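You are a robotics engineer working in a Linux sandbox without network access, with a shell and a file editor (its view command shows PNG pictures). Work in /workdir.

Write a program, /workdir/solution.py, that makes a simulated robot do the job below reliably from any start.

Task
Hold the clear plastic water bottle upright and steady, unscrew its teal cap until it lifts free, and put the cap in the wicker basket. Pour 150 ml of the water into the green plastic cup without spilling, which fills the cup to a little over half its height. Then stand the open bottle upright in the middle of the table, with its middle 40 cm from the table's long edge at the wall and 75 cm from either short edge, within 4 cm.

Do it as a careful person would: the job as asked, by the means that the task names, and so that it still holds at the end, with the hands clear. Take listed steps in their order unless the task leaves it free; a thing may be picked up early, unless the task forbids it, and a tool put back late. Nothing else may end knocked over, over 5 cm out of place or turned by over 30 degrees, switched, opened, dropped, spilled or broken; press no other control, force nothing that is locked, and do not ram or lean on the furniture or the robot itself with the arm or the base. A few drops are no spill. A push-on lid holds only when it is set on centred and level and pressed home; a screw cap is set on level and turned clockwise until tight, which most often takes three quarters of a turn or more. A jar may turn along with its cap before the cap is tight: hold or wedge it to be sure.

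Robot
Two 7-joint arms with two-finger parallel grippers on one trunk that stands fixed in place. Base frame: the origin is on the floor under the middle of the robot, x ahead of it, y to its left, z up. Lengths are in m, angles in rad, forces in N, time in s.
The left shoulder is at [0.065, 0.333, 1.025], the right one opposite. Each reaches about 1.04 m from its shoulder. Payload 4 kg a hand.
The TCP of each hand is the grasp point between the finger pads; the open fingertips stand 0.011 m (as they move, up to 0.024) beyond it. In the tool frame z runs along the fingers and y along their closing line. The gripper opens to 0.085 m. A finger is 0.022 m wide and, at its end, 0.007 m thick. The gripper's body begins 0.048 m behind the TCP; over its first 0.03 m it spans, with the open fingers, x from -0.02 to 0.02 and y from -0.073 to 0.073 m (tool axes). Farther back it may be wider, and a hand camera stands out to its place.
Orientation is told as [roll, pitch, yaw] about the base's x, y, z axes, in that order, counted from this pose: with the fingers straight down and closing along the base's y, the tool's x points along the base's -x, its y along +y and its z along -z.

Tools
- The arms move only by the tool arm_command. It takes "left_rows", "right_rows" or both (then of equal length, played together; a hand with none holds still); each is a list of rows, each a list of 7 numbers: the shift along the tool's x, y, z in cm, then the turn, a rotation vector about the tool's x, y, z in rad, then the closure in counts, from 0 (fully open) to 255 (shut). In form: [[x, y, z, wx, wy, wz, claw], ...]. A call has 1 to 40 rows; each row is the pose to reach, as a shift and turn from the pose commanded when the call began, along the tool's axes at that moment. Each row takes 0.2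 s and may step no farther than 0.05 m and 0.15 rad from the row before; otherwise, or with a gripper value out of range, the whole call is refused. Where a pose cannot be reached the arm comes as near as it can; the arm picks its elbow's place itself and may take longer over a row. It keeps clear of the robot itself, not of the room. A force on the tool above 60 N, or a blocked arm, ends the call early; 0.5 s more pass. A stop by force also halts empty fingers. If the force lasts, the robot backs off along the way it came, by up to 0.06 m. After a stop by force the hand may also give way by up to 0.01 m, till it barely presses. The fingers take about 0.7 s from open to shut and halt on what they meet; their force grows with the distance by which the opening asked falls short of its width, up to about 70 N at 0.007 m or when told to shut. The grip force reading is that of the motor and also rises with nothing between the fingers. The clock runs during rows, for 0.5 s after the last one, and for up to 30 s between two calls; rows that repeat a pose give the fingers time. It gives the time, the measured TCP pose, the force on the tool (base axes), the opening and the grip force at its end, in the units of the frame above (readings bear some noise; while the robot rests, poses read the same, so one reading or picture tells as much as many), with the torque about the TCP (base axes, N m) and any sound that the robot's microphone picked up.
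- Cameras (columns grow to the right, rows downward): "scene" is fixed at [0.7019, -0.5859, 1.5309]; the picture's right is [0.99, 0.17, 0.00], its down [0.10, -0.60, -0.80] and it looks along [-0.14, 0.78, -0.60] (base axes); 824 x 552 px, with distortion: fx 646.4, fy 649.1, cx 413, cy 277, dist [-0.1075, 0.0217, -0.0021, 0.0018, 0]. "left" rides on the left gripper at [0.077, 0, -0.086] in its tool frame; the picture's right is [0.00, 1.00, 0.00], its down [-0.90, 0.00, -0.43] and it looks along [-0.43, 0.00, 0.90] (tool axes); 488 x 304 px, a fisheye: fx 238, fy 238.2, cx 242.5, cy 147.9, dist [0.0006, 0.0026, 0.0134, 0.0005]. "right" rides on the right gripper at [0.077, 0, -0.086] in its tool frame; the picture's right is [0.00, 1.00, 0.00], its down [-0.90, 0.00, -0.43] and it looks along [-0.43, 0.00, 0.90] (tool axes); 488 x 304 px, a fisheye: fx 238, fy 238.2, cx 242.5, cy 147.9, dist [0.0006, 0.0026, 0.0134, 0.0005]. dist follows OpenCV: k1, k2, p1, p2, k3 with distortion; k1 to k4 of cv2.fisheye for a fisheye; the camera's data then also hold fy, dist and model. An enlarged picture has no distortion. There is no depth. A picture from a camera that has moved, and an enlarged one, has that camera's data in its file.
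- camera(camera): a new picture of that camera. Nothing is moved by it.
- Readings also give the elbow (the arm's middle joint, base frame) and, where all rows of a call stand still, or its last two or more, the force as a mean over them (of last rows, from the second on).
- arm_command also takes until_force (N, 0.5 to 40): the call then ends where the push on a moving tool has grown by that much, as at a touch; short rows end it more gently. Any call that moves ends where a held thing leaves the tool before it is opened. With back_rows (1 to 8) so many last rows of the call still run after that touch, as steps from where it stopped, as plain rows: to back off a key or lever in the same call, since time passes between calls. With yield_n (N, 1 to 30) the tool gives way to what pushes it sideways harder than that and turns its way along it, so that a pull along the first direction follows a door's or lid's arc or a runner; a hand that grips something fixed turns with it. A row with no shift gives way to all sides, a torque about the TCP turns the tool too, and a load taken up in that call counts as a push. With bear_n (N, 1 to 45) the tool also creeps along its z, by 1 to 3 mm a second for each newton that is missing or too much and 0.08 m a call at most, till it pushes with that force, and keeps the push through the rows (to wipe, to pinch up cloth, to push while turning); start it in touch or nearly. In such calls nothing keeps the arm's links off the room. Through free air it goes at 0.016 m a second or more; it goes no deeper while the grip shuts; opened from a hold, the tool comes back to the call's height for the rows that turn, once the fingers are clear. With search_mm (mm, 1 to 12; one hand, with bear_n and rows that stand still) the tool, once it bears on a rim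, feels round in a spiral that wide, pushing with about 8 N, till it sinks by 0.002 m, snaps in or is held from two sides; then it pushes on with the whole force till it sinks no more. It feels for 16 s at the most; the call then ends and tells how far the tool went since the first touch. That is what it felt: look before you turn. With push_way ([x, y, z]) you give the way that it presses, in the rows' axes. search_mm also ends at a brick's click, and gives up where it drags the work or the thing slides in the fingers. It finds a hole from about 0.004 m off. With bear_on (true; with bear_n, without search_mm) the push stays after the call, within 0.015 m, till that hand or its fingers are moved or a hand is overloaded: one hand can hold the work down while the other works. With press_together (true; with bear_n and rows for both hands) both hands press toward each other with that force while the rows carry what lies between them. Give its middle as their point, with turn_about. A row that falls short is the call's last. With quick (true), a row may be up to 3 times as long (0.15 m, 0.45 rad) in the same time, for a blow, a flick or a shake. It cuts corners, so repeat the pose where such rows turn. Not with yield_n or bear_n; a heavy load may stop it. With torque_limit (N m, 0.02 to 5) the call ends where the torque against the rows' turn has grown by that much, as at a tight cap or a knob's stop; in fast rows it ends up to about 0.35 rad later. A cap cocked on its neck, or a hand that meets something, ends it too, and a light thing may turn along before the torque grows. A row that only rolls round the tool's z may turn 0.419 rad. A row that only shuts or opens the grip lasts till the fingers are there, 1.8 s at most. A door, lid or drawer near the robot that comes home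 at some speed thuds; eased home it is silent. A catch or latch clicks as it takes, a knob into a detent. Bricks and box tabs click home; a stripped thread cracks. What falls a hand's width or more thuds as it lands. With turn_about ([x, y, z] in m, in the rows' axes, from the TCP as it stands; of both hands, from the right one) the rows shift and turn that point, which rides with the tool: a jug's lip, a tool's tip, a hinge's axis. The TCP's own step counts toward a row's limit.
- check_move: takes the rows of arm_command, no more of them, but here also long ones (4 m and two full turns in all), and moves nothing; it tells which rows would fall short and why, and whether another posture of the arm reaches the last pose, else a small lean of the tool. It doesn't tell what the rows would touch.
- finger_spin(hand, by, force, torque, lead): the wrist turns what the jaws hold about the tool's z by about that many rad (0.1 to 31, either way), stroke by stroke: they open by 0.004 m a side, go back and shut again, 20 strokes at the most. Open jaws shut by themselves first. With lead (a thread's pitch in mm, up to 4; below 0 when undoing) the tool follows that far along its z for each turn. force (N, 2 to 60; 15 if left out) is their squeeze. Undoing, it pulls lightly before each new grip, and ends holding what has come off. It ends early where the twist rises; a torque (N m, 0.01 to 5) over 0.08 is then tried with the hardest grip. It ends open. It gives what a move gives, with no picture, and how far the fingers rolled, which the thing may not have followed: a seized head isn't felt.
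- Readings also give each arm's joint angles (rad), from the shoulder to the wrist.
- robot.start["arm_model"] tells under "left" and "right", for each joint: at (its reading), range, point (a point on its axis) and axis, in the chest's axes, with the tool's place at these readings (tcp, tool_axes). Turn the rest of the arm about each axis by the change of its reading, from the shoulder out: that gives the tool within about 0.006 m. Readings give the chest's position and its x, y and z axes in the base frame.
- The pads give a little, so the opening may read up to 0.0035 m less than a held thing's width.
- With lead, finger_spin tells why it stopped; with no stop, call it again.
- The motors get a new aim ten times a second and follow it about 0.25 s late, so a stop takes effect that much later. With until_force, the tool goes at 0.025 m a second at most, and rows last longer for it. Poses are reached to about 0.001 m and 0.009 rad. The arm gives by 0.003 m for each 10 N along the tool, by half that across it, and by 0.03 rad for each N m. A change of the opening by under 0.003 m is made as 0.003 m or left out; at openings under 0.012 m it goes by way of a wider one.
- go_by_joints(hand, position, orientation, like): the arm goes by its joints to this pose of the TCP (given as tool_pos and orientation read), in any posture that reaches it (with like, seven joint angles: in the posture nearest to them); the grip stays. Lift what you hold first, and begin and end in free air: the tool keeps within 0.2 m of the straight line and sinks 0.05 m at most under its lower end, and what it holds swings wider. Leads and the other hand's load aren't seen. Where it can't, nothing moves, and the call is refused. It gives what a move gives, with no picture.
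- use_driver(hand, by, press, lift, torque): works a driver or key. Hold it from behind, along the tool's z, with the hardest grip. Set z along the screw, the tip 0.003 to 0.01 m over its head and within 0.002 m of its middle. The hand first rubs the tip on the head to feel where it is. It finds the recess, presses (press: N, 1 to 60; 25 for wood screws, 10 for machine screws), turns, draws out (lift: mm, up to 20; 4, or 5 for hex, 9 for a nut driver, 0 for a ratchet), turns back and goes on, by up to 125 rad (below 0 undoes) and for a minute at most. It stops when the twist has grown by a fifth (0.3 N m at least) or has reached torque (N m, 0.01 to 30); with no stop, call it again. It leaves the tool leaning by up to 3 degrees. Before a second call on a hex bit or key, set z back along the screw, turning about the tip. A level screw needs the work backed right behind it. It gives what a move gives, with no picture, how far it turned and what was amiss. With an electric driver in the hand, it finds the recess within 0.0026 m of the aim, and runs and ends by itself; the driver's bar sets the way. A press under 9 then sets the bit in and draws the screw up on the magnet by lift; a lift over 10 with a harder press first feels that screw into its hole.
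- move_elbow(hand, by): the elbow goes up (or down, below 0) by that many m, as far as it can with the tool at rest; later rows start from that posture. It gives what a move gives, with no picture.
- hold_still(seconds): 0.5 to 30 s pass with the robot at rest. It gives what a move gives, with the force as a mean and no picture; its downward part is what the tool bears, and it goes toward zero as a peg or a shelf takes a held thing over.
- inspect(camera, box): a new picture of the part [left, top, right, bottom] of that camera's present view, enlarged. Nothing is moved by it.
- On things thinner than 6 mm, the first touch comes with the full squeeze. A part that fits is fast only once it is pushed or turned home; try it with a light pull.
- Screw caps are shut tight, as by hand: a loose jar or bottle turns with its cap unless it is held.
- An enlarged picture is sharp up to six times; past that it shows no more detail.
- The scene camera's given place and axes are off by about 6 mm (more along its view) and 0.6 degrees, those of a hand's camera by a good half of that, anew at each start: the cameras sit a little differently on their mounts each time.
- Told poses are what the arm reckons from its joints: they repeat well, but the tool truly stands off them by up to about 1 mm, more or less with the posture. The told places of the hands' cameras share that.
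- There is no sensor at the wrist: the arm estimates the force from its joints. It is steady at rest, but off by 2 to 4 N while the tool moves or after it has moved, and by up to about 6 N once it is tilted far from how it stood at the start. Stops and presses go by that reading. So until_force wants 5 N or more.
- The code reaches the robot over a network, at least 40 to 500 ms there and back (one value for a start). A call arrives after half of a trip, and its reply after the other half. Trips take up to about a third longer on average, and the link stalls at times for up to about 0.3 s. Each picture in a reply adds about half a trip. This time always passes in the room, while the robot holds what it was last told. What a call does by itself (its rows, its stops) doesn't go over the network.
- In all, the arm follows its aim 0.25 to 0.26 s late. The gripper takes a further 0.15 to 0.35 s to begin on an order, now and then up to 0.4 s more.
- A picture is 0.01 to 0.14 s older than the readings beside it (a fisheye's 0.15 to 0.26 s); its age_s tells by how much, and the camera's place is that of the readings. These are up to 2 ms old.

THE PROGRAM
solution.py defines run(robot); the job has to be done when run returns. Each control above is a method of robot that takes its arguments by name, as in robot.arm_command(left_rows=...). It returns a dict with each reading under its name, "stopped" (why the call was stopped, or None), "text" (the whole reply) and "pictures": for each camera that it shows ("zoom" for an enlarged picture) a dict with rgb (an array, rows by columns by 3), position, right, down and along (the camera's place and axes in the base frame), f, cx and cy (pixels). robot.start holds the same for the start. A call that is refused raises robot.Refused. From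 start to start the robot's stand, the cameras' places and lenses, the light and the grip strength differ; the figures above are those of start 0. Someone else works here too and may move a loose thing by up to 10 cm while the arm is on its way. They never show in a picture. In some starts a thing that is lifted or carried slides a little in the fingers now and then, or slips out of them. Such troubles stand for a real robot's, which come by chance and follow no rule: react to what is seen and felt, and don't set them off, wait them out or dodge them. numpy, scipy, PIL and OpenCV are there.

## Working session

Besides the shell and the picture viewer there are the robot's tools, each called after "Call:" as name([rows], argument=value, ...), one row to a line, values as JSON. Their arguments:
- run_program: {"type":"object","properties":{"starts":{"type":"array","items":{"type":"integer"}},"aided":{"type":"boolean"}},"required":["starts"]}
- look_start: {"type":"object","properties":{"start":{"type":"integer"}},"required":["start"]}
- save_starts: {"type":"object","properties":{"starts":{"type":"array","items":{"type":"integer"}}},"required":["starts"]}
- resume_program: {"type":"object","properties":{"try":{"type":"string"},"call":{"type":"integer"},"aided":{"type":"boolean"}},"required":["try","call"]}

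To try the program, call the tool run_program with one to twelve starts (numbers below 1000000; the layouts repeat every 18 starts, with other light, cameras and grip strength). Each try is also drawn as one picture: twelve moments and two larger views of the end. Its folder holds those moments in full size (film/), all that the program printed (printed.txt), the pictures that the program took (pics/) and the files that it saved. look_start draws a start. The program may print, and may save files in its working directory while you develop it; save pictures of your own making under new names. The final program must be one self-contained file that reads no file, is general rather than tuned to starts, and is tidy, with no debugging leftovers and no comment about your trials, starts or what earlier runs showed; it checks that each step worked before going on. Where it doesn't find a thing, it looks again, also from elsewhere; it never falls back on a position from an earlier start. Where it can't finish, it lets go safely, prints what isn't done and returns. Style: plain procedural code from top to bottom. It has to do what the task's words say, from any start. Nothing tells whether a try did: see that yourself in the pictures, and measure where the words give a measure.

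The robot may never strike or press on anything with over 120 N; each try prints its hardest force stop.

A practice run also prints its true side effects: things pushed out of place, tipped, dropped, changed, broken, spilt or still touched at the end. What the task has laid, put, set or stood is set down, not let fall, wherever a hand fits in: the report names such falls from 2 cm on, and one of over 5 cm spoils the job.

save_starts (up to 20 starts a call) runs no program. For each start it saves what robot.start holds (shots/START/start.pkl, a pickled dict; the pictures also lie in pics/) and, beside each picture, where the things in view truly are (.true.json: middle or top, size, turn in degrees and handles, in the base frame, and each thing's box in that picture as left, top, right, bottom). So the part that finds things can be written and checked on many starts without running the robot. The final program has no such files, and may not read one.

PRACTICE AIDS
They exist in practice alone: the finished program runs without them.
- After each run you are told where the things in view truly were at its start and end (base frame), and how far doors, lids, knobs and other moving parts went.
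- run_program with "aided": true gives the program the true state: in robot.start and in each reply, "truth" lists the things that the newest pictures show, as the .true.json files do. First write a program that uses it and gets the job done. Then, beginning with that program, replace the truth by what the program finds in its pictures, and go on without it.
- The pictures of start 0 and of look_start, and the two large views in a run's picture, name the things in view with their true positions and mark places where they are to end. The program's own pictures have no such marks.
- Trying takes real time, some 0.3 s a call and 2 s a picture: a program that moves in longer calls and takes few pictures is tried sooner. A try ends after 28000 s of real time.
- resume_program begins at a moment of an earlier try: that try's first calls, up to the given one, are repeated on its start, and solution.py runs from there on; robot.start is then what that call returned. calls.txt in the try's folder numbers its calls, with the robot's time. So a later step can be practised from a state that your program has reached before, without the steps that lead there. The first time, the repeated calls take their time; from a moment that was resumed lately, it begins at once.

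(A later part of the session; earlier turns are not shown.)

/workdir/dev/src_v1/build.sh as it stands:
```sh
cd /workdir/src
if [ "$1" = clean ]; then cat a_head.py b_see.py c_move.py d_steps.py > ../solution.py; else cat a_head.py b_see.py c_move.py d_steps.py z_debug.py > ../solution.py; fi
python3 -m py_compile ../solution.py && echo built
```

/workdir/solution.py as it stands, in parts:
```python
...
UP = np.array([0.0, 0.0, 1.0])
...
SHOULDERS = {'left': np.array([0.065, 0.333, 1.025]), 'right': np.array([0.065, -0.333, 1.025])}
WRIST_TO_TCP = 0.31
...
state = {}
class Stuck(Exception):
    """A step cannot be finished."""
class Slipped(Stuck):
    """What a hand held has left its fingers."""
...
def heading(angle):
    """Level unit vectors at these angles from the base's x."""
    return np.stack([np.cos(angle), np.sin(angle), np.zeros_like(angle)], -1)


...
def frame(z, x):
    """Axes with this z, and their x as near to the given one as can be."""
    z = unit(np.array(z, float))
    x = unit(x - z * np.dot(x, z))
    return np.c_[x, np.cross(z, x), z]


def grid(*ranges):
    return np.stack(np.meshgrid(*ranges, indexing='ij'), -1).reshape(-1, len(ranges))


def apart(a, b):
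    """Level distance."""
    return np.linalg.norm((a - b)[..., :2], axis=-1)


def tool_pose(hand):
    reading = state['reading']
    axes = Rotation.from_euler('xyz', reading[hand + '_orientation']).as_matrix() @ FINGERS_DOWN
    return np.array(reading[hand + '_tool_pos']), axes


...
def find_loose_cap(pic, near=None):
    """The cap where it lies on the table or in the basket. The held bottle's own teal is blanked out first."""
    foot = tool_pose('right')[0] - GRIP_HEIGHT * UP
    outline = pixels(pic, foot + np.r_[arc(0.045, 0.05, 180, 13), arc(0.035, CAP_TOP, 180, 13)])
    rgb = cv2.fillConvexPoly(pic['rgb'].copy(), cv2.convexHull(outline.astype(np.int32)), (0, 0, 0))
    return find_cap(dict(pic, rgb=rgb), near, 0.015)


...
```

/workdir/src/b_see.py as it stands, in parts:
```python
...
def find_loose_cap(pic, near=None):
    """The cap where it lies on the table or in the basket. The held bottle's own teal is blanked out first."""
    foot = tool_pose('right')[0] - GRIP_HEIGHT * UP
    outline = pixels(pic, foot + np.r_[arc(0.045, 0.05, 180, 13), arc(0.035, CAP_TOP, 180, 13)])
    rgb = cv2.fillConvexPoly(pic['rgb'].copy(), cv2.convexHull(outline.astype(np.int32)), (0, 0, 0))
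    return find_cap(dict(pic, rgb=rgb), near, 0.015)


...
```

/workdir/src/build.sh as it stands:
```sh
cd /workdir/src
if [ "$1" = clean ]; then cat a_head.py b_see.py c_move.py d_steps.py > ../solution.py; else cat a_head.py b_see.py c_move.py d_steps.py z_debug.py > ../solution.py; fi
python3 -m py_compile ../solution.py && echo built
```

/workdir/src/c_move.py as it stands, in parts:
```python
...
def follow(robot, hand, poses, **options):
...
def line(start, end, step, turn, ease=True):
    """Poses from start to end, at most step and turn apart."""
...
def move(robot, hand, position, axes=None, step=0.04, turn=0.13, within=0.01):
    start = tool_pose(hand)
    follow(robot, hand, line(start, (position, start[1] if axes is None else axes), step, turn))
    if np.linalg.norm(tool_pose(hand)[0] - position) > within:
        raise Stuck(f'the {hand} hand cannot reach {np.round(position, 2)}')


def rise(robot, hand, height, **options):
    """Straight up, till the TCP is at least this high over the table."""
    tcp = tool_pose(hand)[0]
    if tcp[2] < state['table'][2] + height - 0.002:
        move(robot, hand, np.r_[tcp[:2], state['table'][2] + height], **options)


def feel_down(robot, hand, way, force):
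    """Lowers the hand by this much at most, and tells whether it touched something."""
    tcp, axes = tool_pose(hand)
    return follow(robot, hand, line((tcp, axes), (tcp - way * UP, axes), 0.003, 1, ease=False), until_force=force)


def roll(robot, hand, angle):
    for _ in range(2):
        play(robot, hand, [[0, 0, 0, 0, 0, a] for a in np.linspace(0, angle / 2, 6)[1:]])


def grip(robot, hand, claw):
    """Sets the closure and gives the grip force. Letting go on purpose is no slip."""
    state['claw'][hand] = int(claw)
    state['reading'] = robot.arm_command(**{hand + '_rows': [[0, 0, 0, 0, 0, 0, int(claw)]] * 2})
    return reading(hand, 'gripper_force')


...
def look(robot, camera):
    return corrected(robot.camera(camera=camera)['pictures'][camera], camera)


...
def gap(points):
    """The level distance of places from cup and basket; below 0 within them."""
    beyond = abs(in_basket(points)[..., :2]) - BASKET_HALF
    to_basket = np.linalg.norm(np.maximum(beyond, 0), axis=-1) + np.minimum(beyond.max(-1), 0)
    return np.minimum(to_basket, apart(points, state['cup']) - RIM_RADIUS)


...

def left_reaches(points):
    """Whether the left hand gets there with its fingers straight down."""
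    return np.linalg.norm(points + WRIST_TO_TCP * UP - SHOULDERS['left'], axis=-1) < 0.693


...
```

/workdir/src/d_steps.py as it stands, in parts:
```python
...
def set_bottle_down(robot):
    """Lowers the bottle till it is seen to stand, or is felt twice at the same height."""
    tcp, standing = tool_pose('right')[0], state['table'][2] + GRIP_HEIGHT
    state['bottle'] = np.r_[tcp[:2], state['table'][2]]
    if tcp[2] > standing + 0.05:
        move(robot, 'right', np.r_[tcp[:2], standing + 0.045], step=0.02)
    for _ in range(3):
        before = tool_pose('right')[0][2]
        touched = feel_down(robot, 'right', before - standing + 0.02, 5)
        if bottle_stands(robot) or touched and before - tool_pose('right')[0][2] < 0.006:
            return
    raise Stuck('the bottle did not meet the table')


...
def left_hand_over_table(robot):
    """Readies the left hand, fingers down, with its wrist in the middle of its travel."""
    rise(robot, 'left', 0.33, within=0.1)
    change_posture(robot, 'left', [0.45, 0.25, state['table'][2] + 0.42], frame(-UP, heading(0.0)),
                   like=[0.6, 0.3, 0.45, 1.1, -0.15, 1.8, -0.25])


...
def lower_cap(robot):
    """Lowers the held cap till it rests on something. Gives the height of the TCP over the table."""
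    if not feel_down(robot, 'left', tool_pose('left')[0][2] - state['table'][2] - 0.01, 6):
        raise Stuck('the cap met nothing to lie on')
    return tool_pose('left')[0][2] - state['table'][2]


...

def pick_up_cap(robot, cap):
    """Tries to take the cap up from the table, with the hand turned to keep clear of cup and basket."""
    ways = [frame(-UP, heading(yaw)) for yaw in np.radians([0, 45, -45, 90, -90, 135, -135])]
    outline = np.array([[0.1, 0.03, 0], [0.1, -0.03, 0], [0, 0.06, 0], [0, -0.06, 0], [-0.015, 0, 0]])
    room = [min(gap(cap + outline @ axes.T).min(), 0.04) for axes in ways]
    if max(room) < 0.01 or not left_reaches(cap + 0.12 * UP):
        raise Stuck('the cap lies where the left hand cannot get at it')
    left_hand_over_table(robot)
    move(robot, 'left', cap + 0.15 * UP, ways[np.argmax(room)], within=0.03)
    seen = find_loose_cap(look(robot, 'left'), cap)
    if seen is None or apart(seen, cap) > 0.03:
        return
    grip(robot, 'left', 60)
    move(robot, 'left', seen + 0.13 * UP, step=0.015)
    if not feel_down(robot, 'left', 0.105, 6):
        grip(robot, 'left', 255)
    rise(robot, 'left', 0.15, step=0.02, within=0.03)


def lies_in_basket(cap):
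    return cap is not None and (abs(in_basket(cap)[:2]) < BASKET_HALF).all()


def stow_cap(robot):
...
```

```bash
cd /workdir; for s in 35 31; do sed -n '/>> stow_cap/,$p' runs/057_start$s/log.txt | sed 's/ F=.*q=/ q=/; s/B=.*cap=/cap=/' | cut -c1-190 | head -48; done
```

```text
>> stow_cap
  #46 78.9 arm l n=3 p=[0.6023, 0.1101, 1.0792] c=255 w=0.0323 g=59.0 q=[0.5, 0.7, 0.5, 0.7, -0.3, 1.7, -2.9] cap=[0.603, 0.11, 1.061]  
  #47 80.4 arm l n=5 p=[0.5919, 0.22, 1.0797] c=255 w=0.0319 g=59.0 q=[0.4, 0.6, 0.5, 1.0, -0.3, 1.6, -2.7] cap=[0.593, 0.22, 1.063]  
  #48 81.6 arm l n=2 p=[0.5919, 0.2201, 1.0797] c=255 w=0.0447 g=0.0 q=[0.4, 0.6, 0.5, 1.0, -0.3, 1.6, -2.7] cap=[0.495, 0.205, 0.798] ['heard: thud'] 
  #49 83.7 arm l n=4 p=[0.5919, 0.2201, 1.0797] c=255 w=0.0 g=47.2 q=[0.4, 0.6, 0.5, 1.0, -0.3, 1.6, -2.7] cap=[0.495, 0.205, 0.798]  
>> stow_cap
  #50 85.5 arm l n=2 p=[0.5919, 0.2201, 1.0797] c=0 w=0.0853 g=0.0 q=[0.4, 0.6, 0.5, 1.0, -0.3, 1.6, -2.7] cap=[0.495, 0.205, 0.798]  
  #51 86.5 arm l n=2 p=[0.5923, 0.2195, 1.1191] c=0 w=0.0853 g=0.1 q=[0.4, 0.6, 0.5, 0.8, -0.3, 1.8, -2.7] cap=[0.495, 0.205, 0.798]  
  #52 93.0 go_ l n=0 p=[0.4199, 0.2004, 1.3267] c=0 w=0.0853 g=0.0 q=[0.4, -0.3, -0.2, 1.6, 0.5, 1.1, -0.7] cap=[0.495, 0.205, 0.798]  
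  #54 find_cup -> [ 0.6752 -0.1301  0.7916] cpu=0.02
  #54 find_basket -> [0.6502 0.3499 0.7898 0.    ] cpu=0.18
>> carry_bottle
  #55 96.2 arm r n=11 p=[0.6002, 0.1103, 1.0346] c=64 w=0.0636 g=7.1 q=[0.9, 0.8, -0.1, 1.9, -0.7, -1.3, 0.4] cap=[0.495, 0.205, 0.798]  
  #56 101.3 arm r n=23 p=[0.7072, -0.2506, 1.0361] c=64 w=0.0636 g=7.3 q=[0.1, 0.7, 0.1, 2.2, 0.3, -1.4, -0.1] cap=[0.495, 0.205, 0.798]  
  #57 find_cap -> [0.4977 0.2074 0.7898] cpu=0.13
  #57 find_loose_cap -> [0.4977 0.2074 0.7898] cpu=0.13
>> pick_up_cap
  #58 104.3 go_ l n=0 p=[0.4501, 0.2503, 1.21] c=0 w=0.0853 g=0.1 q=[0.5, 0.2, 0.4, 1.1, -0.1, 1.8, -0.1] cap=[0.495, 0.205, 0.798]  
  #59 110.5 arm l n=28 p=[0.4965, 0.2065, 0.9393] c=0 w=0.0853 g=0.2 q=[0.2, 0.5, -0.1, 1.6, 0.0, 1.1, 2.1] cap=[0.495, 0.205, 0.798]  
  #60 find_cap -> [0.4952 0.2024 0.7898] cpu=0.01
  #60 find_loose_cap -> [0.4952 0.2024 0.7898] cpu=0.02
  #61 111.9 arm l n=2 p=[0.4967, 0.2065, 0.9395] c=60 w=0.0651 g=0.0 q=[0.2, 0.5, -0.1, 1.6, 0.0, 1.1, 2.1] cap=[0.495, 0.205, 0.798]  
  #62 113.1 arm l n=3 p=[0.4946, 0.2023, 0.9193] c=60 w=0.0651 g=0.0 q=[0.2, 0.5, -0.1, 1.7, 0.0, 1.0, 2.0] cap=[0.495, 0.205, 0.798]  
  #63 120.6 arm l n=35 p=[0.4967, 0.2027, 0.8164] c=60 w=0.0651 g=0.1 q=[0.2, 0.6, -0.0, 1.8, 0.0, 0.7, 2.0] cap=[0.495, 0.205, 0.798]  
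  #64 122.4 arm l n=2 p=[0.4962, 0.2027, 0.8165] c=255 w=0.0315 g=58.5 q=[0.2, 0.6, -0.1, 1.8, 0.0, 0.7, 2.0] cap=[0.496, 0.203, 0.798]  
  #65 124.9 arm l n=10 p=[0.4958, 0.2027, 0.9378] c=255 w=0.0315 g=59.2 q=[0.2, 0.5, -0.1, 1.6, 0.0, 1.1, 2.0] cap=[0.496, 0.203, 0.919]  
  #66 128.5 arm l n=15 p=[0.4952, 0.2027, 1.0804] c=255 w=0.0315 g=59.3 q=[0.2, 0.3, -0.1, 1.3, 0.0, 1.5, 2.1] cap=[0.495, 0.203, 1.062]  
  #67 130.2 arm l n=5 p=[0.4952, 0.2024, 1.0799] c=255 w=0.0315 g=58.9 q=[0.7, 0.4, 0.6, 1.3, -0.2, 1.5, 1.1] cap=[0.495, 0.203, 1.061]  
  #68 131.8 arm l n=5 p=[0.4955, 0.2029, 1.0801] c=255 w=0.0315 g=59.0 q=[0.8, 0.4, 0.9, 1.4, -0.3, 1.5, 0.1] cap=[0.495, 0.203, 1.062]  
  #69 133.6 arm l n=6 p=[0.5396, 0.3494, 1.0797] c=255 w=0.0315 g=57.9 q=[0.5, 0.5, 0.9, 1.3, -0.4, 1.6, 0.4] cap=[0.54, 0.35, 1.061]  
  #70 135.3 arm l n=6 p=[0.6159, 0.3497, 0.9604] c=255 w=0.0315 g=58.7 q=[0.4, 0.7, 0.8, 1.2, -0.5, 1.4, 0.4] cap=[0.616, 0.35, 0.942]  
  #71 find_basket -> [0.6502 0.3499 0.7898 0.    ] cpu=0.18
  #72 144.2 arm l n=40 p=[0.6153, 0.3499, 0.8411] c=255 w=0.0315 g=58.7 q=[0.4, 0.9, 0.7, 1.4, -0.6, 1.1, 0.5] cap=[0.615, 0.35, 0.823]  
  #73 146.5 arm l n=14 p=[0.616, 0.3502, 0.8246] c=255 w=0.0315 g=59.0 q=[0.3, 0.9, 0.7, 1.4, -0.6, 1.1, 0.5] cap=[0.616, 0.35, 0.806]  stopped in row 9 (left hand): the force on the tool ch
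  #74 147.8 arm l n=2 p=[0.6161, 0.3501, 0.8246] c=110 w=0.0487 g=0.2 q=[0.3, 0.9, 0.7, 1.4, -0.6, 1.1, 0.5] cap=[0.616, 0.35, 0.806]  
  #75 149.6 arm l n=6 p=[0.6156, 0.3495, 0.9703] c=110 w=0.0487 g=0.0 q=[0.4, 0.7, 0.8, 1.2, -0.5, 1.4, 0.4] cap=[0.616, 0.35, 0.806]  
  #76 151.2 arm l n=2 p=[0.6156, 0.3496, 0.97] c=0 w=0.0853 g=0.1 q=[0.4, 0.7, 0.8, 1.2, -0.5, 1.4, 0.4] cap=[0.616, 0.35, 0.806]  
  #77 find_cap -> [0.6152 0.3499 0.7898] cpu=0.02
  #77 find_loose_cap -> [0.6152 0.3499 0.7898] cpu=0.02
  #78 152.2 arm l n=2 p=[0.6156, 0.3496, 0.97] c=0 w=0.0853 g=0.0 q=[0.4, 0.7, 0.8, 1.2, -0.5, 1.4, 0.4] cap=[0.616, 0.35, 0.806]  
  #79 153.8 arm l n=5 p=[0.6149, 0.3497, 1.0892] c=0 w=0.0853 g=0.1 q=[0.3, 0.7, 0.8, 0.9, -0.5, 1.7, 0.3] cap=[0.616, 0.35, 0.806]  
  #80 155.9 arm l n=8 p=[0.4507, 0.3288, 1.2106] c=0 w=0.0853 g=0.2 q=[0.6, 0.2, 0.9, 1.1, -0.2, 1.9, 0.2] cap=[0.616, 0.35, 0.806]  
>> stand_upright
  #81 fit_label -> (array([ 0.6823, -0.2737,  0.8317]), np.float32(0.003771589)) cpu=0.03
>> carry_bottle
  #82 161.2 arm r n=23 p=[0.6025, 0.1123, 1.0357] c=64 w=0.0636 g=6.9 q=[0.9, 0.8, -0.1, 1.9, -0.7, -1.3, 0.4] cap=[0.616, 0.35, 0.806]  
>> set_bottle_down
  #83 163.4 arm r n=8 p=[0.6027, 0.1116, 0.9346] c=64 w=0.0636 g=6.9 q=[0.9, 1.0, -0.1, 1.9, -0.7, -1.4, 0.2] cap=[0.616, 0.35, 0.806]  
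>> stow_cap
  #46 83.6 arm l n=3 p=[0.5927, 0.0898, 1.0781] c=255 w=0.032 g=59.3 q=[0.6, 0.7, 0.5, 0.8, -0.3, 1.7, -2.9] cap=[0.593, 0.09, 1.067]  
  #47 85.4 arm l n=5 p=[0.5821, 0.2003, 1.0786] c=255 w=0.032 g=59.7 q=[0.5, 0.6, 0.5, 1.0, -0.3, 1.6, -2.7] cap=[0.582, 0.2, 1.067]  
  #48 86.9 arm l n=2 p=[0.5821, 0.2, 1.0785] c=255 w=0.0449 g=0.0 q=[0.5, 0.6, 0.5, 1.0, -0.3, 1.6, -2.7] cap=[0.611, 0.233, 0.798] ['heard: thud'] 
  #49 88.9 arm l n=4 p=[0.5821, 0.2, 1.0785] c=255 w=0.0 g=48.3 q=[0.5, 0.6, 0.5, 1.0, -0.3, 1.6, -2.7] cap=[0.611, 0.233, 0.798]  
>> stow_cap
  #50 90.8 arm l n=2 p=[0.5821, 0.2, 1.0785] c=0 w=0.0852 g=0.0 q=[0.5, 0.6, 0.5, 1.0, -0.3, 1.6, -2.7] cap=[0.611, 0.233, 0.798]  
  #51 91.8 arm l n=2 p=[0.5823, 0.2002, 1.1182] c=0 w=0.0852 g=0.0 q=[0.5, 0.6, 0.5, 0.9, -0.3, 1.7, -2.7] cap=[0.611, 0.233, 0.798]  
  #52 98.5 go_ l n=0 p=[0.4201, 0.1996, 1.3262] c=0 w=0.0852 g=0.0 q=[0.4, -0.3, -0.2, 1.6, 0.5, 1.1, -0.7] cap=[0.611, 0.233, 0.798]  
  #54 find_cup -> [ 0.6254 -0.1262  0.797 ] cpu=0.02
  #54 find_basket -> [0.6004 0.3488 0.7886 0.    ] cpu=0.18
>> carry_bottle
  #55 102.0 arm r n=11 p=[0.5904, 0.0894, 1.0331] c=64 w=0.0636 g=6.8 q=[0.9, 0.8, -0.1, 2.0, -0.7, -1.3, 0.3] cap=[0.611, 0.233, 0.798]  
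  #56 106.9 arm r n=21 p=[0.6688, -0.2442, 1.0426] c=64 w=0.0636 g=7.5 q=[0.1, 0.7, 0.2, 2.3, 0.4, -1.5, -0.2] cap=[0.611, 0.233, 0.798]  
  #57 find_cap -> [0.6144 0.2318 0.7886] cpu=0.13
  #57 find_loose_cap -> [0.6144 0.2318 0.7886] cpu=0.14
>> pick_up_cap
  #58 108.3 arm l n=2 p=[0.4203, 0.1996, 1.3261] c=0 w=0.0852 g=0.0 q=[0.4, -0.3, -0.2, 1.6, 0.5, 1.1, -0.7] cap=[0.611, 0.233, 0.798]  
  #59 111.1 arm l n=11 p=[0.4492, 0.3299, 1.2082] c=0 w=0.0852 g=0.0 q=[0.2, 0.2, 0.3, 1.1, -0.1, 1.8, 0.1] cap=[0.611, 0.233, 0.798]  
>> stand_upright
  #60 fit_label -> (array([ 0.6571, -0.259 ,  0.832 ]), np.float32(0.0015766228)) cpu=0.02
>> carry_bottle
  #61 116.2 arm r n=21 p=[0.5902, 0.0897, 1.0332] c=64 w=0.0636 g=7.6 q=[0.9, 0.8, -0.1, 2.0, -0.7, -1.3, 0.3] cap=[0.611, 0.233, 0.798]  
>> set_bottle_down
  #62 118.5 arm r n=8 p=[0.5904, 0.0891, 0.9335] c=64 w=0.0636 g=7.4 q=[0.9, 1.0, -0.1, 2.0, -0.7, -1.5, 0.2] cap=[0.611, 0.233, 0.798]  
  #63 122.8 arm r n=22 p=[0.5908, 0.0895, 0.8883] c=64 w=0.0636 g=7.2 q=[0.9, 1.1, -0.1, 1.9, -0.7, -1.6, 0.1] cap=[0.611, 0.233, 0.798]  stopped in row 18 (right hand): the force on the too
  #64 fit_label -> (array([0.5915, 0.09  , 0.7885]), np.float32(0.05252932)) cpu=0.04
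  #65 124.5 arm r n=2 p=[0.5899, 0.089, 0.8884] c=0 w=0.0852 g=0.2 q=[0.9, 1.1, -0.1, 1.9, -0.7, -1.6, 0.1] cap=[0.611, 0.233, 0.798]  
  #66 126.9 arm r n=9 p=[0.4739, 0.0581, 0.8887] c=0 w=0.0852 g=0.1 q=[1.1, 1.2, -0.1, 2.2, -0.9, -1.8, -0.1] cap=[0.611, 0.233, 0.798]  
  #67 128.1 arm r n=2 p=[0.474, 0.0582, 0.8883] c=0 w=0.0852 g=0.1 q=[1.1, 1.2, -0.1, 2.2, -0.9, -1.8, -0.1] cap=[0.611, 0.233, 0.798]  
  #68 130.3 arm r n=8 p=[0.4744, 0.0584, 1.0889] c=0 w=0.0852 g=0.0 q=[1.1, 0.6, -0.2, 2.2, -1.0, -1.5, 0.3] cap=[0.611, 0.233, 0.798]  
```

View /workdir/runs/057_start31/film.png

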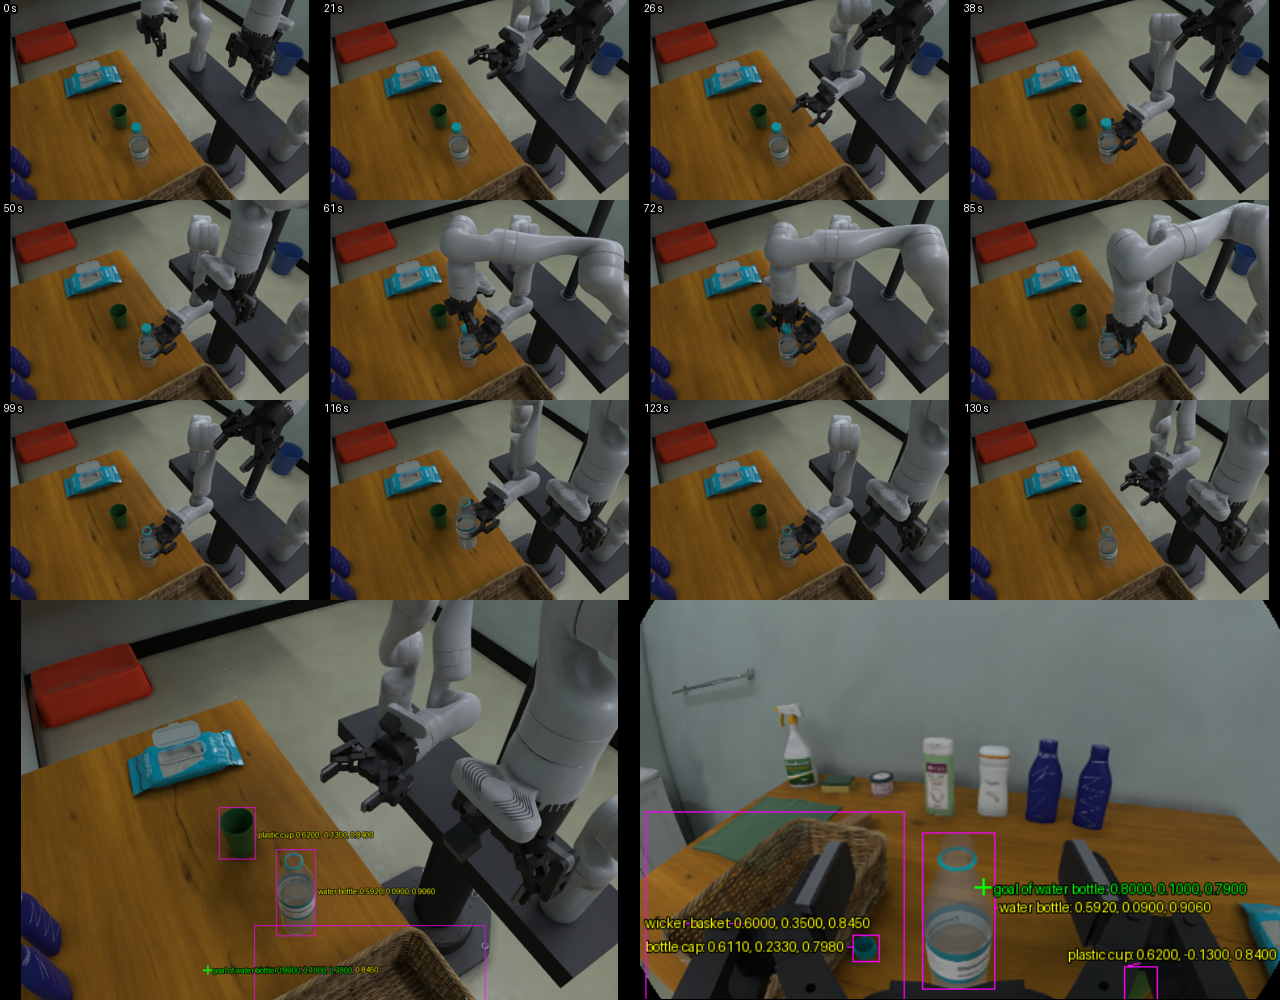

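```bash
cd /workdir/src; python3 - <<'EOF'
def sub(path, old, new):
    s = open(path).read()
    assert s.count(old) == 1, (path, old[:60], s.count(old))
    open(path, 'w').write(s.replace(old, new))
def between(path, a, b, new):
    s = open(path).read()
    i, j = s.index(a), s.index(b)
    open(path, 'w').write(s[:i] + new + s[j:])
between('c_move.py', 'def feel_down', 'def roll', '''def feel(robot, hand, position, force):
    """Moves slowly towards the position, and tells whether the hand touched something on the way."""
    start = tool_pose(hand)
    return follow(robot, hand, line(start, (position, start[1]), 0.003, 1, ease=False), until_force=force)


''')
sub('d_steps.py', "feel_down(robot, 'right', before - standing + 0.02, 5)", "feel(robot, 'right', np.r_[tcp[:2], standing - 0.02], 5)")
sub('d_steps.py', "feel_down(robot, 'left', tool_pose('left')[0][2] - state['table'][2] - 0.01, 6)", "feel(robot, 'left', np.r_[tool_pose('left')[0][:2], state['table'][2] + 0.01], 6)")
between('d_steps.py', 'def pick_up_cap', 'def lies_in_basket', '''def pick_up_cap(robot, cap):
    """Tries to take the cap up from the table, with the hand turned and leaning to keep clear of cup and basket."""
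    ways = [frame(-UP - lean * heading(yaw), heading(yaw))
            for lean in (0, 0.6) for yaw in np.radians([0, 45, -45, 90, -90, 135, -135])]
    outline = grid([-0.02, 0.1], [-0.06, 0.06], [-0.1])
    room = [min(gap(cap + outline @ axes.T).min(), 0.03) for axes in ways]
    axes = ways[np.argmax(room)]
    if max(room) < 0.01 or not left_reaches(cap + 0.15 * UP):
        raise Stuck('the cap lies where the left hand cannot get at it')
    grasp = 0.026 * UP - 0.02 * axes[:, 2] * [1, 1, 0]
    left_hand_over_table(robot)
    move(robot, 'left', cap + grasp - 0.13 * axes[:, 2], axes, within=0.03)
    seen = find_loose_cap(look(robot, 'left'), cap)
    if seen is None or apart(seen, cap) > 0.03:
        return
    grip(robot, 'left', 60)
    move(robot, 'left', seen + grasp - 0.12 * axes[:, 2], step=0.015)
    if not feel(robot, 'left', seen + grasp, 6):
        grip(robot, 'left', 255)
    move(robot, 'left', seen + grasp - 0.13 * axes[:, 2], step=0.02, within=0.03)


''')
EOF
cat > ../dev/y2.py <<'EOF'

# dev: drop the cap at some moment, stop after stow_cap
_lay, _tw = lay_cap_in_basket, twist_cap_off
_done = []
def _drop(robot):
    _done.append(1)
    state['reading'] = robot.arm_command(left_rows=[[0, 0, 0, 0, 0, 0, 120]] * 2)
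    raise Slipped('test drop')
def _pick(robot):
    return int(robot.start['right_tool_pos'][0] * 1e4) % 3
def twist_cap_off(robot, top, press):
    out = _tw(robot, top, press)
    if not _done and NECK(robot):
        move(robot, 'left', tool_pose('left')[0] + [0.008 * _pick(robot), 0.008 * _pick(robot), 0.01])
        _drop(robot)
    return out
def lay_cap_in_basket(robot):
    if not _done:
        rise(robot, 'left', 0.29, step=0.015, within=0.1)
        move(robot, 'left', tool_pose('left')[0] + [-0.01 * _pick(robot), 0.09 + 0.02 * _pick(robot), 0])
        _drop(robot)
    _lay(robot)
def pour(robot):
    raise Stuck('test end')
def NECK(robot):
    return state['table'][0] > 0.825
EOF
sh build.sh; cat ../dev/y2.py >> ../solution.py
```

```text
built
```

Call:
run_program(starts=[31,33,30,35,36,38], aided=true)

```text
start 31: the program ran to its end; ended at 220 s after 105 calls; force stops 0; side effects: none; picture: runs/058_start31/film.png
truly, at the start (base frame, m): water bottle middle [0.62, 0.07, 0.906], turned -90.0 degrees; plastic cup middle [0.62, -0.13, 0.84], turned -90.0 degrees; wooden table top [0.8, 0.1, 0.79], turned -90.0 degrees; bottle cap middle [0.62, 0.07, 1.018], turned -90.0 degrees
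truly, at the end (base frame, m): water bottle middle [0.594, 0.09, 0.906], turned -89.0 degrees; plastic cup middle [0.62, -0.13, 0.84], turned -90.0 degrees; wooden table top [0.8, 0.1, 0.79], turned -90.0 degrees; wicker basket middle [0.6, 0.35, 0.845], turned 0.0 degrees; bottle cap middle [0.563, 0.348, 0.806], turned 65.0 degrees
truly, parts that move: wipes lid turns from 0 (shut) to 172 (open) degrees: 163.2 at the start, 163.2 to 163.2 on the way, 163.2 at the end
Trouble: test drop.
Trouble: the left hand lost its hold.
Trouble: test end.
Not done: pour the water; stand the bottle in the middle of the table.
END {'table': array([0.8004, 0.0988, 0.7886]), 'bottle': array([0.5931, 0.0902, 0.7886]), 'cup': array([ 0.6221, -0.1228,  0.797 ])}

start 33: the program ran to its end; ended at 199 s after 89 calls; force stops 0; side effects: none; picture: runs/058_start33/film.png
truly, at the start (base frame, m): water bottle middle [0.62, 0.07, 0.906], turned -90.0 degrees; plastic cup middle [0.62, -0.13, 0.84], turned -90.0 degrees; wooden table top [0.8, 0.1, 0.79], turned -90.0 degrees; bottle cap middle [0.62, 0.07, 1.018], turned -90.0 degrees; wicker basket middle [0.6, 0.35, 0.845], turned 0.0 degrees
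truly, at the end (base frame, m): water bottle middle [0.594, 0.085, 0.906], turned -90.0 degrees; plastic cup middle [0.62, -0.13, 0.84], turned -90.0 degrees; wooden table top [0.8, 0.1, 0.79], turned -90.0 degrees; wicker basket middle [0.6, 0.35, 0.845], turned 0.0 degrees; bottle cap middle [0.571, 0.345, 0.806], turned -26.0 degrees
truly, parts that move: wipes lid turns from 0 (shut) to 172 (open) degrees: 163.2 at the start, 163.2 to 163.2 on the way, 163.2 at the end
Trouble: test drop.
Trouble: test end.
Not done: pour the water; stand the bottle in the middle of the table.
END {'table': array([0.7886, 0.1044, 0.7885]), 'bottle': array([0.5934, 0.0877, 0.7885]), 'cup': array([ 0.6186, -0.1256,  0.7929])}

start 30: the program ran to its end; ended at 142 s after 73 calls; force stops 0; side effects: none; picture: runs/058_start30/film.png
truly, at the start (base frame, m): water bottle middle [0.67, 0.07, 0.906], turned -90.0 degrees; plastic cup middle [0.67, -0.13, 0.84], turned -90.0 degrees; wooden table top [0.85, 0.1, 0.79], turned -90.0 degrees; bottle cap middle [0.67, 0.07, 1.018], turned -90.0 degrees; wicker basket middle [0.65, 0.35, 0.845], turned 0.0 degrees
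truly, at the end (base frame, m): water bottle middle [0.597, 0.093, 0.906], turned -87.0 degrees; plastic cup middle [0.67, -0.13, 0.84], turned -90.0 degrees; wooden table top [0.85, 0.1, 0.79], turned -90.0 degrees; bottle cap middle [0.713, 0.235, 0.798], turned 14.0 degrees; wicker basket middle [0.65, 0.35, 0.845], turned 0.0 degrees
truly, parts that move: wipes lid turns from 0 (shut) to 172 (open) degrees: 163.2 at the start, 163.2 to 163.2 on the way, 163.2 at the end
Trouble: test drop.
Trouble: the cap lies where the left hand cannot get at it.
Not done: put the cap in the basket; pour the water; stand the bottle in the middle of the table.
END {'table': array([0.8431, 0.1019, 0.7883]), 'bottle': array([0.5966, 0.0932, 0.7883]), 'cup': array([ 0.6681, -0.1231,  0.7948])}

start 35: the program ran to its end; ended at 181 s after 95 calls; force stops 0; side effects: none; picture: runs/058_start35/film.png
truly, at the start (base frame, m): water bottle middle [0.67, 0.07, 0.906], turned -90.0 degrees; plastic cup middle [0.67, -0.13, 0.84], turned -90.0 degrees; wooden table top [0.85, 0.1, 0.79], turned -90.0 degrees; bottle cap middle [0.67, 0.07, 1.018], turned -90.0 degrees
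truly, at the end (base frame, m): water bottle middle [0.595, 0.091, 0.906], turned -88.0 degrees; plastic cup middle [0.67, -0.13, 0.84], turned -90.0 degrees; wooden table top [0.85, 0.1, 0.79], turned -90.0 degrees; wicker basket middle [0.65, 0.35, 0.845], turned 0.0 degrees; bottle cap middle [0.616, 0.351, 0.806], turned 77.0 degrees
truly, parts that move: wipes lid turns from 0 (shut) to 172 (open) degrees: 163.2 at the start, 163.2 to 163.2 on the way, 163.2 at the end; flip lid turns from 0 (shut) to 150 (open) degrees: -0 at the start, -0 to -0 on the way, -0 at the end
Trouble: test drop.
Trouble: test end.
Not done: pour the water; stand the bottle in the middle of the table.
END {'table': array([0.8514, 0.1109, 0.7903]), 'bottle': array([0.5935, 0.0924, 0.7903]), 'cup': array([ 0.6764, -0.1316,  0.7897])}

start 36: the program ran to its end; ended at 192 s after 86 calls; force stops 0; side effects: none; picture: runs/058_start36/film.png
truly, at the start (base frame, m): water bottle middle [0.67, 0.12, 0.906], turned -90.0 degrees; plastic cup middle [0.67, -0.08, 0.84], turned -90.0 degrees; wooden table top [0.85, 0.15, 0.79], turned -90.0 degrees; bottle cap middle [0.67, 0.12, 1.018], turned -90.0 degrees; wicker basket middle [0.65, 0.4, 0.845], turned 0.0 degrees
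truly, at the end (base frame, m): water bottle middle [0.614, 0.141, 0.906], turned -122.0 degrees; plastic cup middle [0.67, -0.08, 0.84], turned -90.0 degrees; wooden table top [0.85, 0.15, 0.79], turned -90.0 degrees; wicker basket middle [0.65, 0.4, 0.845], turned 0.0 degrees; bottle cap middle [0.615, 0.398, 0.806], turned 60.0 degrees
Trouble: test drop.
Trouble: test end.
Not done: pour the water; stand the bottle in the middle of the table.
END {'table': array([0.8494, 0.159 , 0.7889]), 'bottle': array([0.6131, 0.1402, 0.7889]), 'cup': array([ 0.6719, -0.0735,  0.7976])}

start 38: the program ran to its end; ended at 173 s after 86 calls; force stops 0; side effects: none; picture: runs/058_start38/film.png
truly, at the start (base frame, m): water bottle middle [0.67, 0.07, 0.906], turned -90.0 degrees; plastic cup middle [0.67, -0.13, 0.84], turned -90.0 degrees; wooden table top [0.85, 0.1, 0.79], turned -90.0 degrees; bottle cap middle [0.67, 0.07, 1.018], turned -90.0 degrees; wicker basket middle [0.65, 0.35, 0.845], turned 0.0 degrees
truly, at the end (base frame, m): water bottle middle [0.601, 0.103, 0.906], turned -122.0 degrees; plastic cup middle [0.67, -0.13, 0.84], turned -90.0 degrees; wooden table top [0.85, 0.1, 0.79], turned -90.0 degrees; bottle cap middle [0.611, 0.349, 0.806], turned 61.0 degrees; wicker basket middle [0.65, 0.35, 0.845], turned 0.0 degrees
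Trouble: test drop.
Trouble: test end.
Not done: pour the water; stand the bottle in the middle of the table.
END {'table': array([0.8463, 0.101 , 0.7887]), 'bottle': array([0.6002, 0.1028, 0.7887]), 'cup': array([ 0.6713, -0.124 ,  0.795 ])}
```

```bash
cd /workdir; python3 dev/summ.py runs/058*; f() { sed 's/ q=.*B=/ B=/; s/inR=.*cap=/cap=/' | cut -c1-230; }; sed -n '/>> pick_up_cap/,$p' runs/058_start31/log.txt | f | head -16; echo; sed -n '/>> twist_cap_off/,$p' runs/058_start36/log.txt | f | head -34 | tail -27
```

```text
== runs/058_start30
 steps survey take approach carry set_down take sight_cap twist_cap_off sight_cap stow_cap carry pick_up_cap stand_upright carry set_down | grips 68:63.6/7.2 64:63.6/7.4 68:63.1/7.5 64:63.1/7.0 | twist 1.0352/1.23 1.0356/40.8 1.0379/5.2 1.0544/-1.0 1.0645/0.9 1.0641/0.3
 pour  | min {'label': 0.002, 'cap': 0.342} ring []
    #47 87.6 arm l n=2] B=[0.594, 0.092, 0.906] tilt=0 yaw=-87.0 inR=[18.  0.  1.] cap=[0.713, 0.235, 0.798] ['heard: thud'] 
== runs/058_start31
 steps survey take approach carry set_down take sight_cap twist_cap_off stow_cap stow_cap carry pick_up_cap stow_cap carry pick_up_cap stand_upright carry set_down | grips 68:63.6/7.9 64:63.6/7.0 68:63.6/6.5 64:63.6/6.2 | twist 1.0343/0.31 1.0351/39.7 1.0372/5.2 1.0528/-4.3
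 pour  | min {'label': 0.015, 'cap': 0.36} ring []
    #48 86.7 arm l n=2] B=[0.594, 0.09, 0.907] tilt=0 yaw=-88.0 inR=[18. -0.  2.] cap=[0.588, 0.207, 0.798] ['heard: thud']  |   #65 129.4 arm l n=586, 0.148, 0.798] ['heard: thud'] stopped in row 10 (left hand): the held thing left the tool; the commanded 
== runs/058_start33
 steps survey take approach carry set_down take sight_cap twist_cap_off stow_cap stow_cap carry pick_up_cap stand_upright carry set_down | grips 68:63.7/7.8 64:63.7/7.5 68:63.7/7.3 64:63.7/7.2 | twist 1.035/-0.8 1.0354/39.1 1.0377/4.1 1.0537/-1.3
 pour  | min {'label': 0.005, 'cap': 0.371} ring []
    #48 96.8 arm l n=2] B=[0.593, 0.083, 0.907] tilt=0 yaw=-90.0 inR=[18.  3.  4.] cap=[0.562, 0.191, 0.798] ['heard: thud'] 
== runs/058_start35
 steps survey take approach carry set_down take sight_cap twist_cap_off sight_cap stow_cap carry pick_up_cap stand_upright carry set_down | grips 68:63.6/6.7 64:63.6/6.5 68:63.6/7.3 64:63.6/7.4 | twist 1.0359/1.74 1.0368/40.3 1.0394/5.2 1.0558/0.7 1.0657/-1.2 1.0656/-1.07
 pour  | min {'label': 0.003, 'cap': 0.289} ring []
    #47 80.1 arm l n=2] B=[0.594, 0.091, 0.907] tilt=0 yaw=-88.0 inR=[17.  1.  1.] cap=[0.655, 0.139, 0.798] ['heard: thud'] 
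== runs/058_start36
 steps survey take approach carry set_down take sight_cap twist_cap_off sight_cap twist_cap_off stow_cap stand_upright | grips 68:63.6/7.1 64:63.6/6.7 68:63.6/6.4 64:63.6/6.9 | twist 1.0353/-0.07 1.0359/40.6 1.0386/5.6 1.0541/-0.6 1.0644/-0.8 1.0642/-0.59 1.0357/-0.61 1.0353/40.0 1.036/4.9 1.053/-0.6
 pour  | min {'label': 0.055, 'cap': 0.364} ring []
== runs/058_start38
 steps survey take approach carry set_down take sight_cap twist_cap_off sight_cap twist_cap_off stow_cap stand_upright | grips 68:63.6/7.3 64:63.6/6.9 68:63.6/7.1 64:63.6/6.4 | twist 1.0354/0.25 1.036/41.6 1.0387/3.9 1.0541/-1.1 1.064/-0.8 1.0641/-0.6 1.0351/-0.43 1.0347/40.8 1.035/6.0 1.0525/-2.1
 pour  | min {'label': 0.041, 'cap': 0.311} ring []
>> pick_up_cap
  #57 107.6 go_ l n=0 p=[0.4504, 0.2495, 1.2083] c=0 w=0.0852 g=0.1 F=[0.8, 0.4, -0.6] Mz=-0.06 B=[0.667, -0.244, 1.06] tilt=0 yaw=-84.0 cap=[0.588, 0.207, 0.798]  
  #58 112.1 arm l n=19 p=[0.5936, 0.1303, 0.9267] c=0 w=0.0852 g=0.1 F=[1.3, 0.7, -1.3] Mz=0.06 B=[0.667, -0.244, 1.06] tilt=0 yaw=-84.0 cap=[0.588, 0.207, 0.798]  
  #59 find_cap -> [0.5901 0.1992 0.7886] cpu=0.02
  #59 find_loose_cap -> [0.5901 0.1992 0.7886] cpu=0.02
  #60 113.9 arm l n=2 p=[0.5937, 0.1303, 0.927] c=60 w=0.0653 g=0.2 F=[0.76, 0.24, -0.63] Mz=0.04 B=[0.667, -0.244, 1.06] tilt=0 yaw=-84.0 cap=[0.588, 0.207, 0.798]  
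  #61 115.0 arm l n=2 p=[0.5897, 0.1267, 0.9178] c=60 w=0.0653 g=0.1 F=[2.4, 1.0, -0.6] Mz=0.15 B=[0.667, -0.244, 1.06] tilt=0 yaw=-84.0 cap=[0.588, 0.207, 0.798]  
  #62 123.7 arm l n=40 p=[0.5906, 0.1882, 0.817] c=60 w=0.0653 g=0.1 F=[1.6, -0.7, -0.5] Mz=0.14 B=[0.667, -0.244, 1.06] tilt=0 yaw=-84.0 cap=[0.588, 0.207, 0.798]  
  #63 124.5 arm l n=1 p=[0.5898, 0.1882, 0.8145] c=60 w=0.0653 g=0.0 F=[2.4, -0.2, 0.2] Mz=0.14 B=[0.667, -0.244, 1.06] tilt=0 yaw=-84.0 cap=[0.588, 0.207, 0.798]  
  #64 126.1 arm l n=2 p=[0.5899, 0.188, 0.8158] c=255 w=0.0324 g=59.5 F=[1.69, -0.51, 1.07] Mz=0.15 B=[0.666, -0.244, 1.06] tilt=0 yaw=-84.0 cap=[0.59, 0.207, 0.798]  
  #65 129.4 arm l n=10 p=[0.5896, 0.1228, 0.9245] c=255 w=0.0 g=42.3 F=[1.9, 1.4, -3.4] Mz=0.04 B=[0.667, -0.244, 1.059] tilt=0 yaw=-84.0 cap=[0.586, 0.148, 0.798] ['heard: thud'] stopped in row 10 (left hand): the held thing left
>> stow_cap
  #66 131.3 arm l n=2 p=[0.5898, 0.1228, 0.9244] c=0 w=0.0852 g=0.0 F=[1.99, 1.38, -3.32] Mz=0.05 B=[0.667, -0.244, 1.059] tilt=0 yaw=-84.0 cap=[0.586, 0.148, 0.798]  
  #67 134.6 arm l n=8 p=[0.5876, 0.1237, 1.099] c=0 w=0.0852 g=0.0 F=[-0.4, -3.3, 0.2] Mz=-0.2 B=[0.667, -0.244, 1.059] tilt=0 yaw=-84.0 cap=[0.586, 0.148, 0.798]  
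  #68 141.4 go_ l n=0 p=[0.4198, 0.2003, 1.3262] c=0 w=0.0852 g=0.1 F=[-2.1, -1.7, 0.1] Mz=0.21 B=[0.667, -0.244, 1.059] tilt=0 yaw=-84.0 cap=[0.586, 0.148, 0.798]  
  #70 find_cup -> [ 0.6221 -0.1228  0.797 ] cpu=0.02

  #44 94.3 arm l n=10 p=[0.6127, 0.1402, 1.0541] c=255 w=0.0329 g=63.0 F=[0.1, -1.1, -0.6] Mz=0.06 B=[0.612, 0.14, 0.906] tilt=0 yaw=-88.0 cap=[0.612, 0.14, 1.037]  
  #45 fit_label -> (array([0.6105, 0.1399, 0.7887]), np.float32(0.05814203)) cpu=0.03
  #46 96.0 arm l n=1 p=[0.6125, 0.1413, 1.0644] c=255 w=0.0329 g=62.6 F=[0.2, -1.3, -0.8] Mz=0.1 B=[0.612, 0.14, 0.907] tilt=0 yaw=-88.0 cap=[0.612, 0.141, 1.048]  
  #47 97.8 arm l n=2 p=[0.6124, 0.1409, 1.0642] c=255 w=0.0451 g=0.1 F=[-0.06, -1.45, -0.59] Mz=0.1 B=[0.612, 0.14, 0.907] tilt=0 yaw=-88.0 cap=[0.612, 0.14, 1.022]  
  #48 99.7 arm l n=2 p=[0.6123, 0.1409, 1.0642] c=0 w=0.0852 g=0.1 F=[-0.05, -1.43, -0.61] Mz=0.1 B=[0.612, 0.14, 0.907] tilt=0 yaw=-88.0 cap=[0.612, 0.14, 1.022]  
  #49 101.0 arm l n=1 p=[0.6117, 0.1413, 1.079] c=0 w=0.0852 g=0.1 F=[-0.7, -0.4, -0.8] Mz=0.08 B=[0.612, 0.14, 0.907] tilt=0 yaw=-88.0 cap=[0.612, 0.14, 1.022]  
>> sight_cap
  #50 102.2 arm l n=2 p=[0.6115, 0.1402, 1.119] c=0 w=0.0852 g=0.1 F=[-1.3, -0.9, -1.6] Mz=0.3 B=[0.612, 0.14, 0.906] tilt=0 yaw=-88.0 cap=[0.612, 0.14, 1.022]  
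  #51 111.2 go_ l n=0 p=[0.45, 0.2499, 1.2086] c=0 w=0.0852 g=0.1 F=[-0.2, -0.8, -0.8] Mz=0.24 B=[0.612, 0.14, 0.906] tilt=0 yaw=-88.0 cap=[0.612, 0.14, 1.022]  
  #52 113.9 arm l n=9 p=[0.6098, 0.1393, 1.0837] c=0 w=0.0852 g=0.0 F=[-1.6, -1.0, -1.6] Mz=0.12 B=[0.612, 0.14, 0.906] tilt=0 yaw=-88.0 cap=[0.612, 0.14, 1.021]  
  #54 fit_cap -> (array([0.6125, 0.1399, 1.0295]), np.float32(0.37964296)) cpu=0.02
  #55 117.3 arm l n=5 p=[0.6095, 0.1398, 1.0839] c=0 w=0.0852 g=0.0 F=[0.7, -1.3, -1.2] Mz=0.18 B=[0.612, 0.14, 0.906] tilt=0 yaw=-88.0 cap=[0.612, 0.14, 1.021]  
  #56 119.7 arm l n=5 p=[0.61, 0.1402, 1.0849] c=0 w=0.0852 g=0.0 F=[-0.4, -0.4, 0.0] Mz=0.01 B=[0.612, 0.14, 0.906] tilt=0 yaw=-88.0 cap=[0.612, 0.14, 1.021]  
  #58 fit_cap -> (array([0.61  , 0.1415, 1.0325]), np.float32(0.37198976)) cpu=0.03
>> twist_cap_off
  #59 122.8 arm l n=2 p=[0.6099, 0.1401, 1.0849] c=100 w=0.0523 g=0.1 F=[-0.01, -0.69, -0.16] Mz=0.02 B=[0.612, 0.14, 0.906] tilt=0 yaw=-88.0 cap=[0.612, 0.14, 1.021]  
  #60 124.7 arm l n=5 p=[0.6126, 0.1407, 1.0545] c=100 w=0.0523 g=0.2 F=[-0.1, -0.1, 0.0] Mz=0.22 B=[0.612, 0.14, 0.906] tilt=0 yaw=-88.0 cap=[0.612, 0.14, 1.021]  
  #61 126.7 arm l n=6 p=[0.6116, 0.1402, 1.0355] c=100 w=0.0523 g=0.1 F=[-0.5, -0.4, -0.8] Mz=0.24 B=[0.612, 0.14, 0.906] tilt=0 yaw=-88.0 cap=[0.612, 0.14, 1.021]  
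  #62 128.6 arm l n=2 p=[0.6116, 0.1404, 1.0357] c=255 w=0.0324 g=62.6 F=[-0.44, -0.12, -0.61] Mz=0.23 B=[0.612, 0.14, 0.907] tilt=0 yaw=-88.0 cap=[0.612, 0.14, 1.022]  
  #63 136.3 arm l n=34 p=[0.6124, 0.1396, 1.0353] c=255 w=0.0324 g=62.8 F=[-1.9, 0.9, 40.0] Mz=-0.89 B=[0.613, 0.14, 0.906] tilt=0 yaw=-15.0 cap=[0.613, 0.14, 1.021]  
  #64 143.8 arm l n=22 p=[0.6123, 0.1391, 1.036] c=255 w=0.0329 g=62.3 F=[-0.1, -2.6, 4.9] Mz=-0.23 B=[0.613, 0.141, 0.907] tilt=1 yaw=-123.0 cap=[0.613, 0.138, 1.022]  
  #65 146.6 arm l n=10 p=[0.6117, 0.1404, 1.053] c=255 w=0.0329 g=62.9 F=[0.6, -1.0, -0.6] Mz=-0.09 B=[0.614, 0.14, 0.907] tilt=1 yaw=-122.0 cap=[0.612, 0.14, 1.039]  
  #66 fit_label -> (array([0.6129, 0.1397, 0.7885]), np.float32(0.055146724)) cpu=0.03
>> stow_cap
  #67 148.7 arm l n=3 p=[0.6118, 0.1406, 1.0789] c=255 w=0.0329 g=62.5 F=[0.4, 0.2, -0.5] Mz=0.19 B=[0.614, 0.141, 0.907] tilt=1 yaw=-122.0 cap=[0.612, 0.14, 1.065]  
  #68 150.6 arm l n=5 p=[0.6119, 0.1408, 1.0792] c=255 w=0.0329 g=62.4 F=[-0.7, -1.3, 0.1] Mz=0.19 B=[0.614, 0.141, 0.907] tilt=1 yaw=-122.0 cap=[0.612, 0.14, 1.065]  
  #69 152.7 arm l n=5 p=[0.6119, 0.1407, 1.0785] c=255 w=0.0329 g=62.8 F=[-2.3, -0.8, 0.5] Mz=0.17 B=[0.614, 0.141, 0.907] tilt=0 yaw=-122.0 cap=[0.611, 0.141, 1.065]  
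```

```bash
cd /workdir/src; python3 - <<'EOF'
def sub(path, old, new):
    s = open(path).read()
    assert s.count(old) == 1, (path, old[:60], s.count(old))
    open(path, 'w').write(s.replace(old, new))
sub('b_see.py', "near, 0.015)", "near, 0.009)")
sub('c_move.py', '''def left_reaches(points):
    """Whether the left hand gets there with its fingers straight down."""
    return np.linalg.norm(points + WRIST_TO_TCP * UP - SHOULDERS['left'], axis=-1) < 0.693
''', '''def left_reaches(points, along=-UP):
    return np.linalg.norm(points - WRIST_TO_TCP * along - SHOULDERS['left'], axis=-1) < 0.693
''')
sub('d_steps.py', '''    room = [min(gap(cap + outline @ axes.T).min(), 0.03) for axes in ways]
    axes = ways[np.argmax(room)]
    if max(room) < 0.01 or not left_reaches(cap + 0.15 * UP):
''', '''    room = [min(gap(cap + outline @ axes.T).min(), 0.03) * left_reaches(cap - 0.16 * axes[:, 2], axes[:, 2])
            for axes in ways]
    axes = ways[np.argmax(room)]
    if max(room) < 0.01:
''')
EOF
sh build.sh; cat ../dev/y2.py >> ../solution.py
```

```text
built
```

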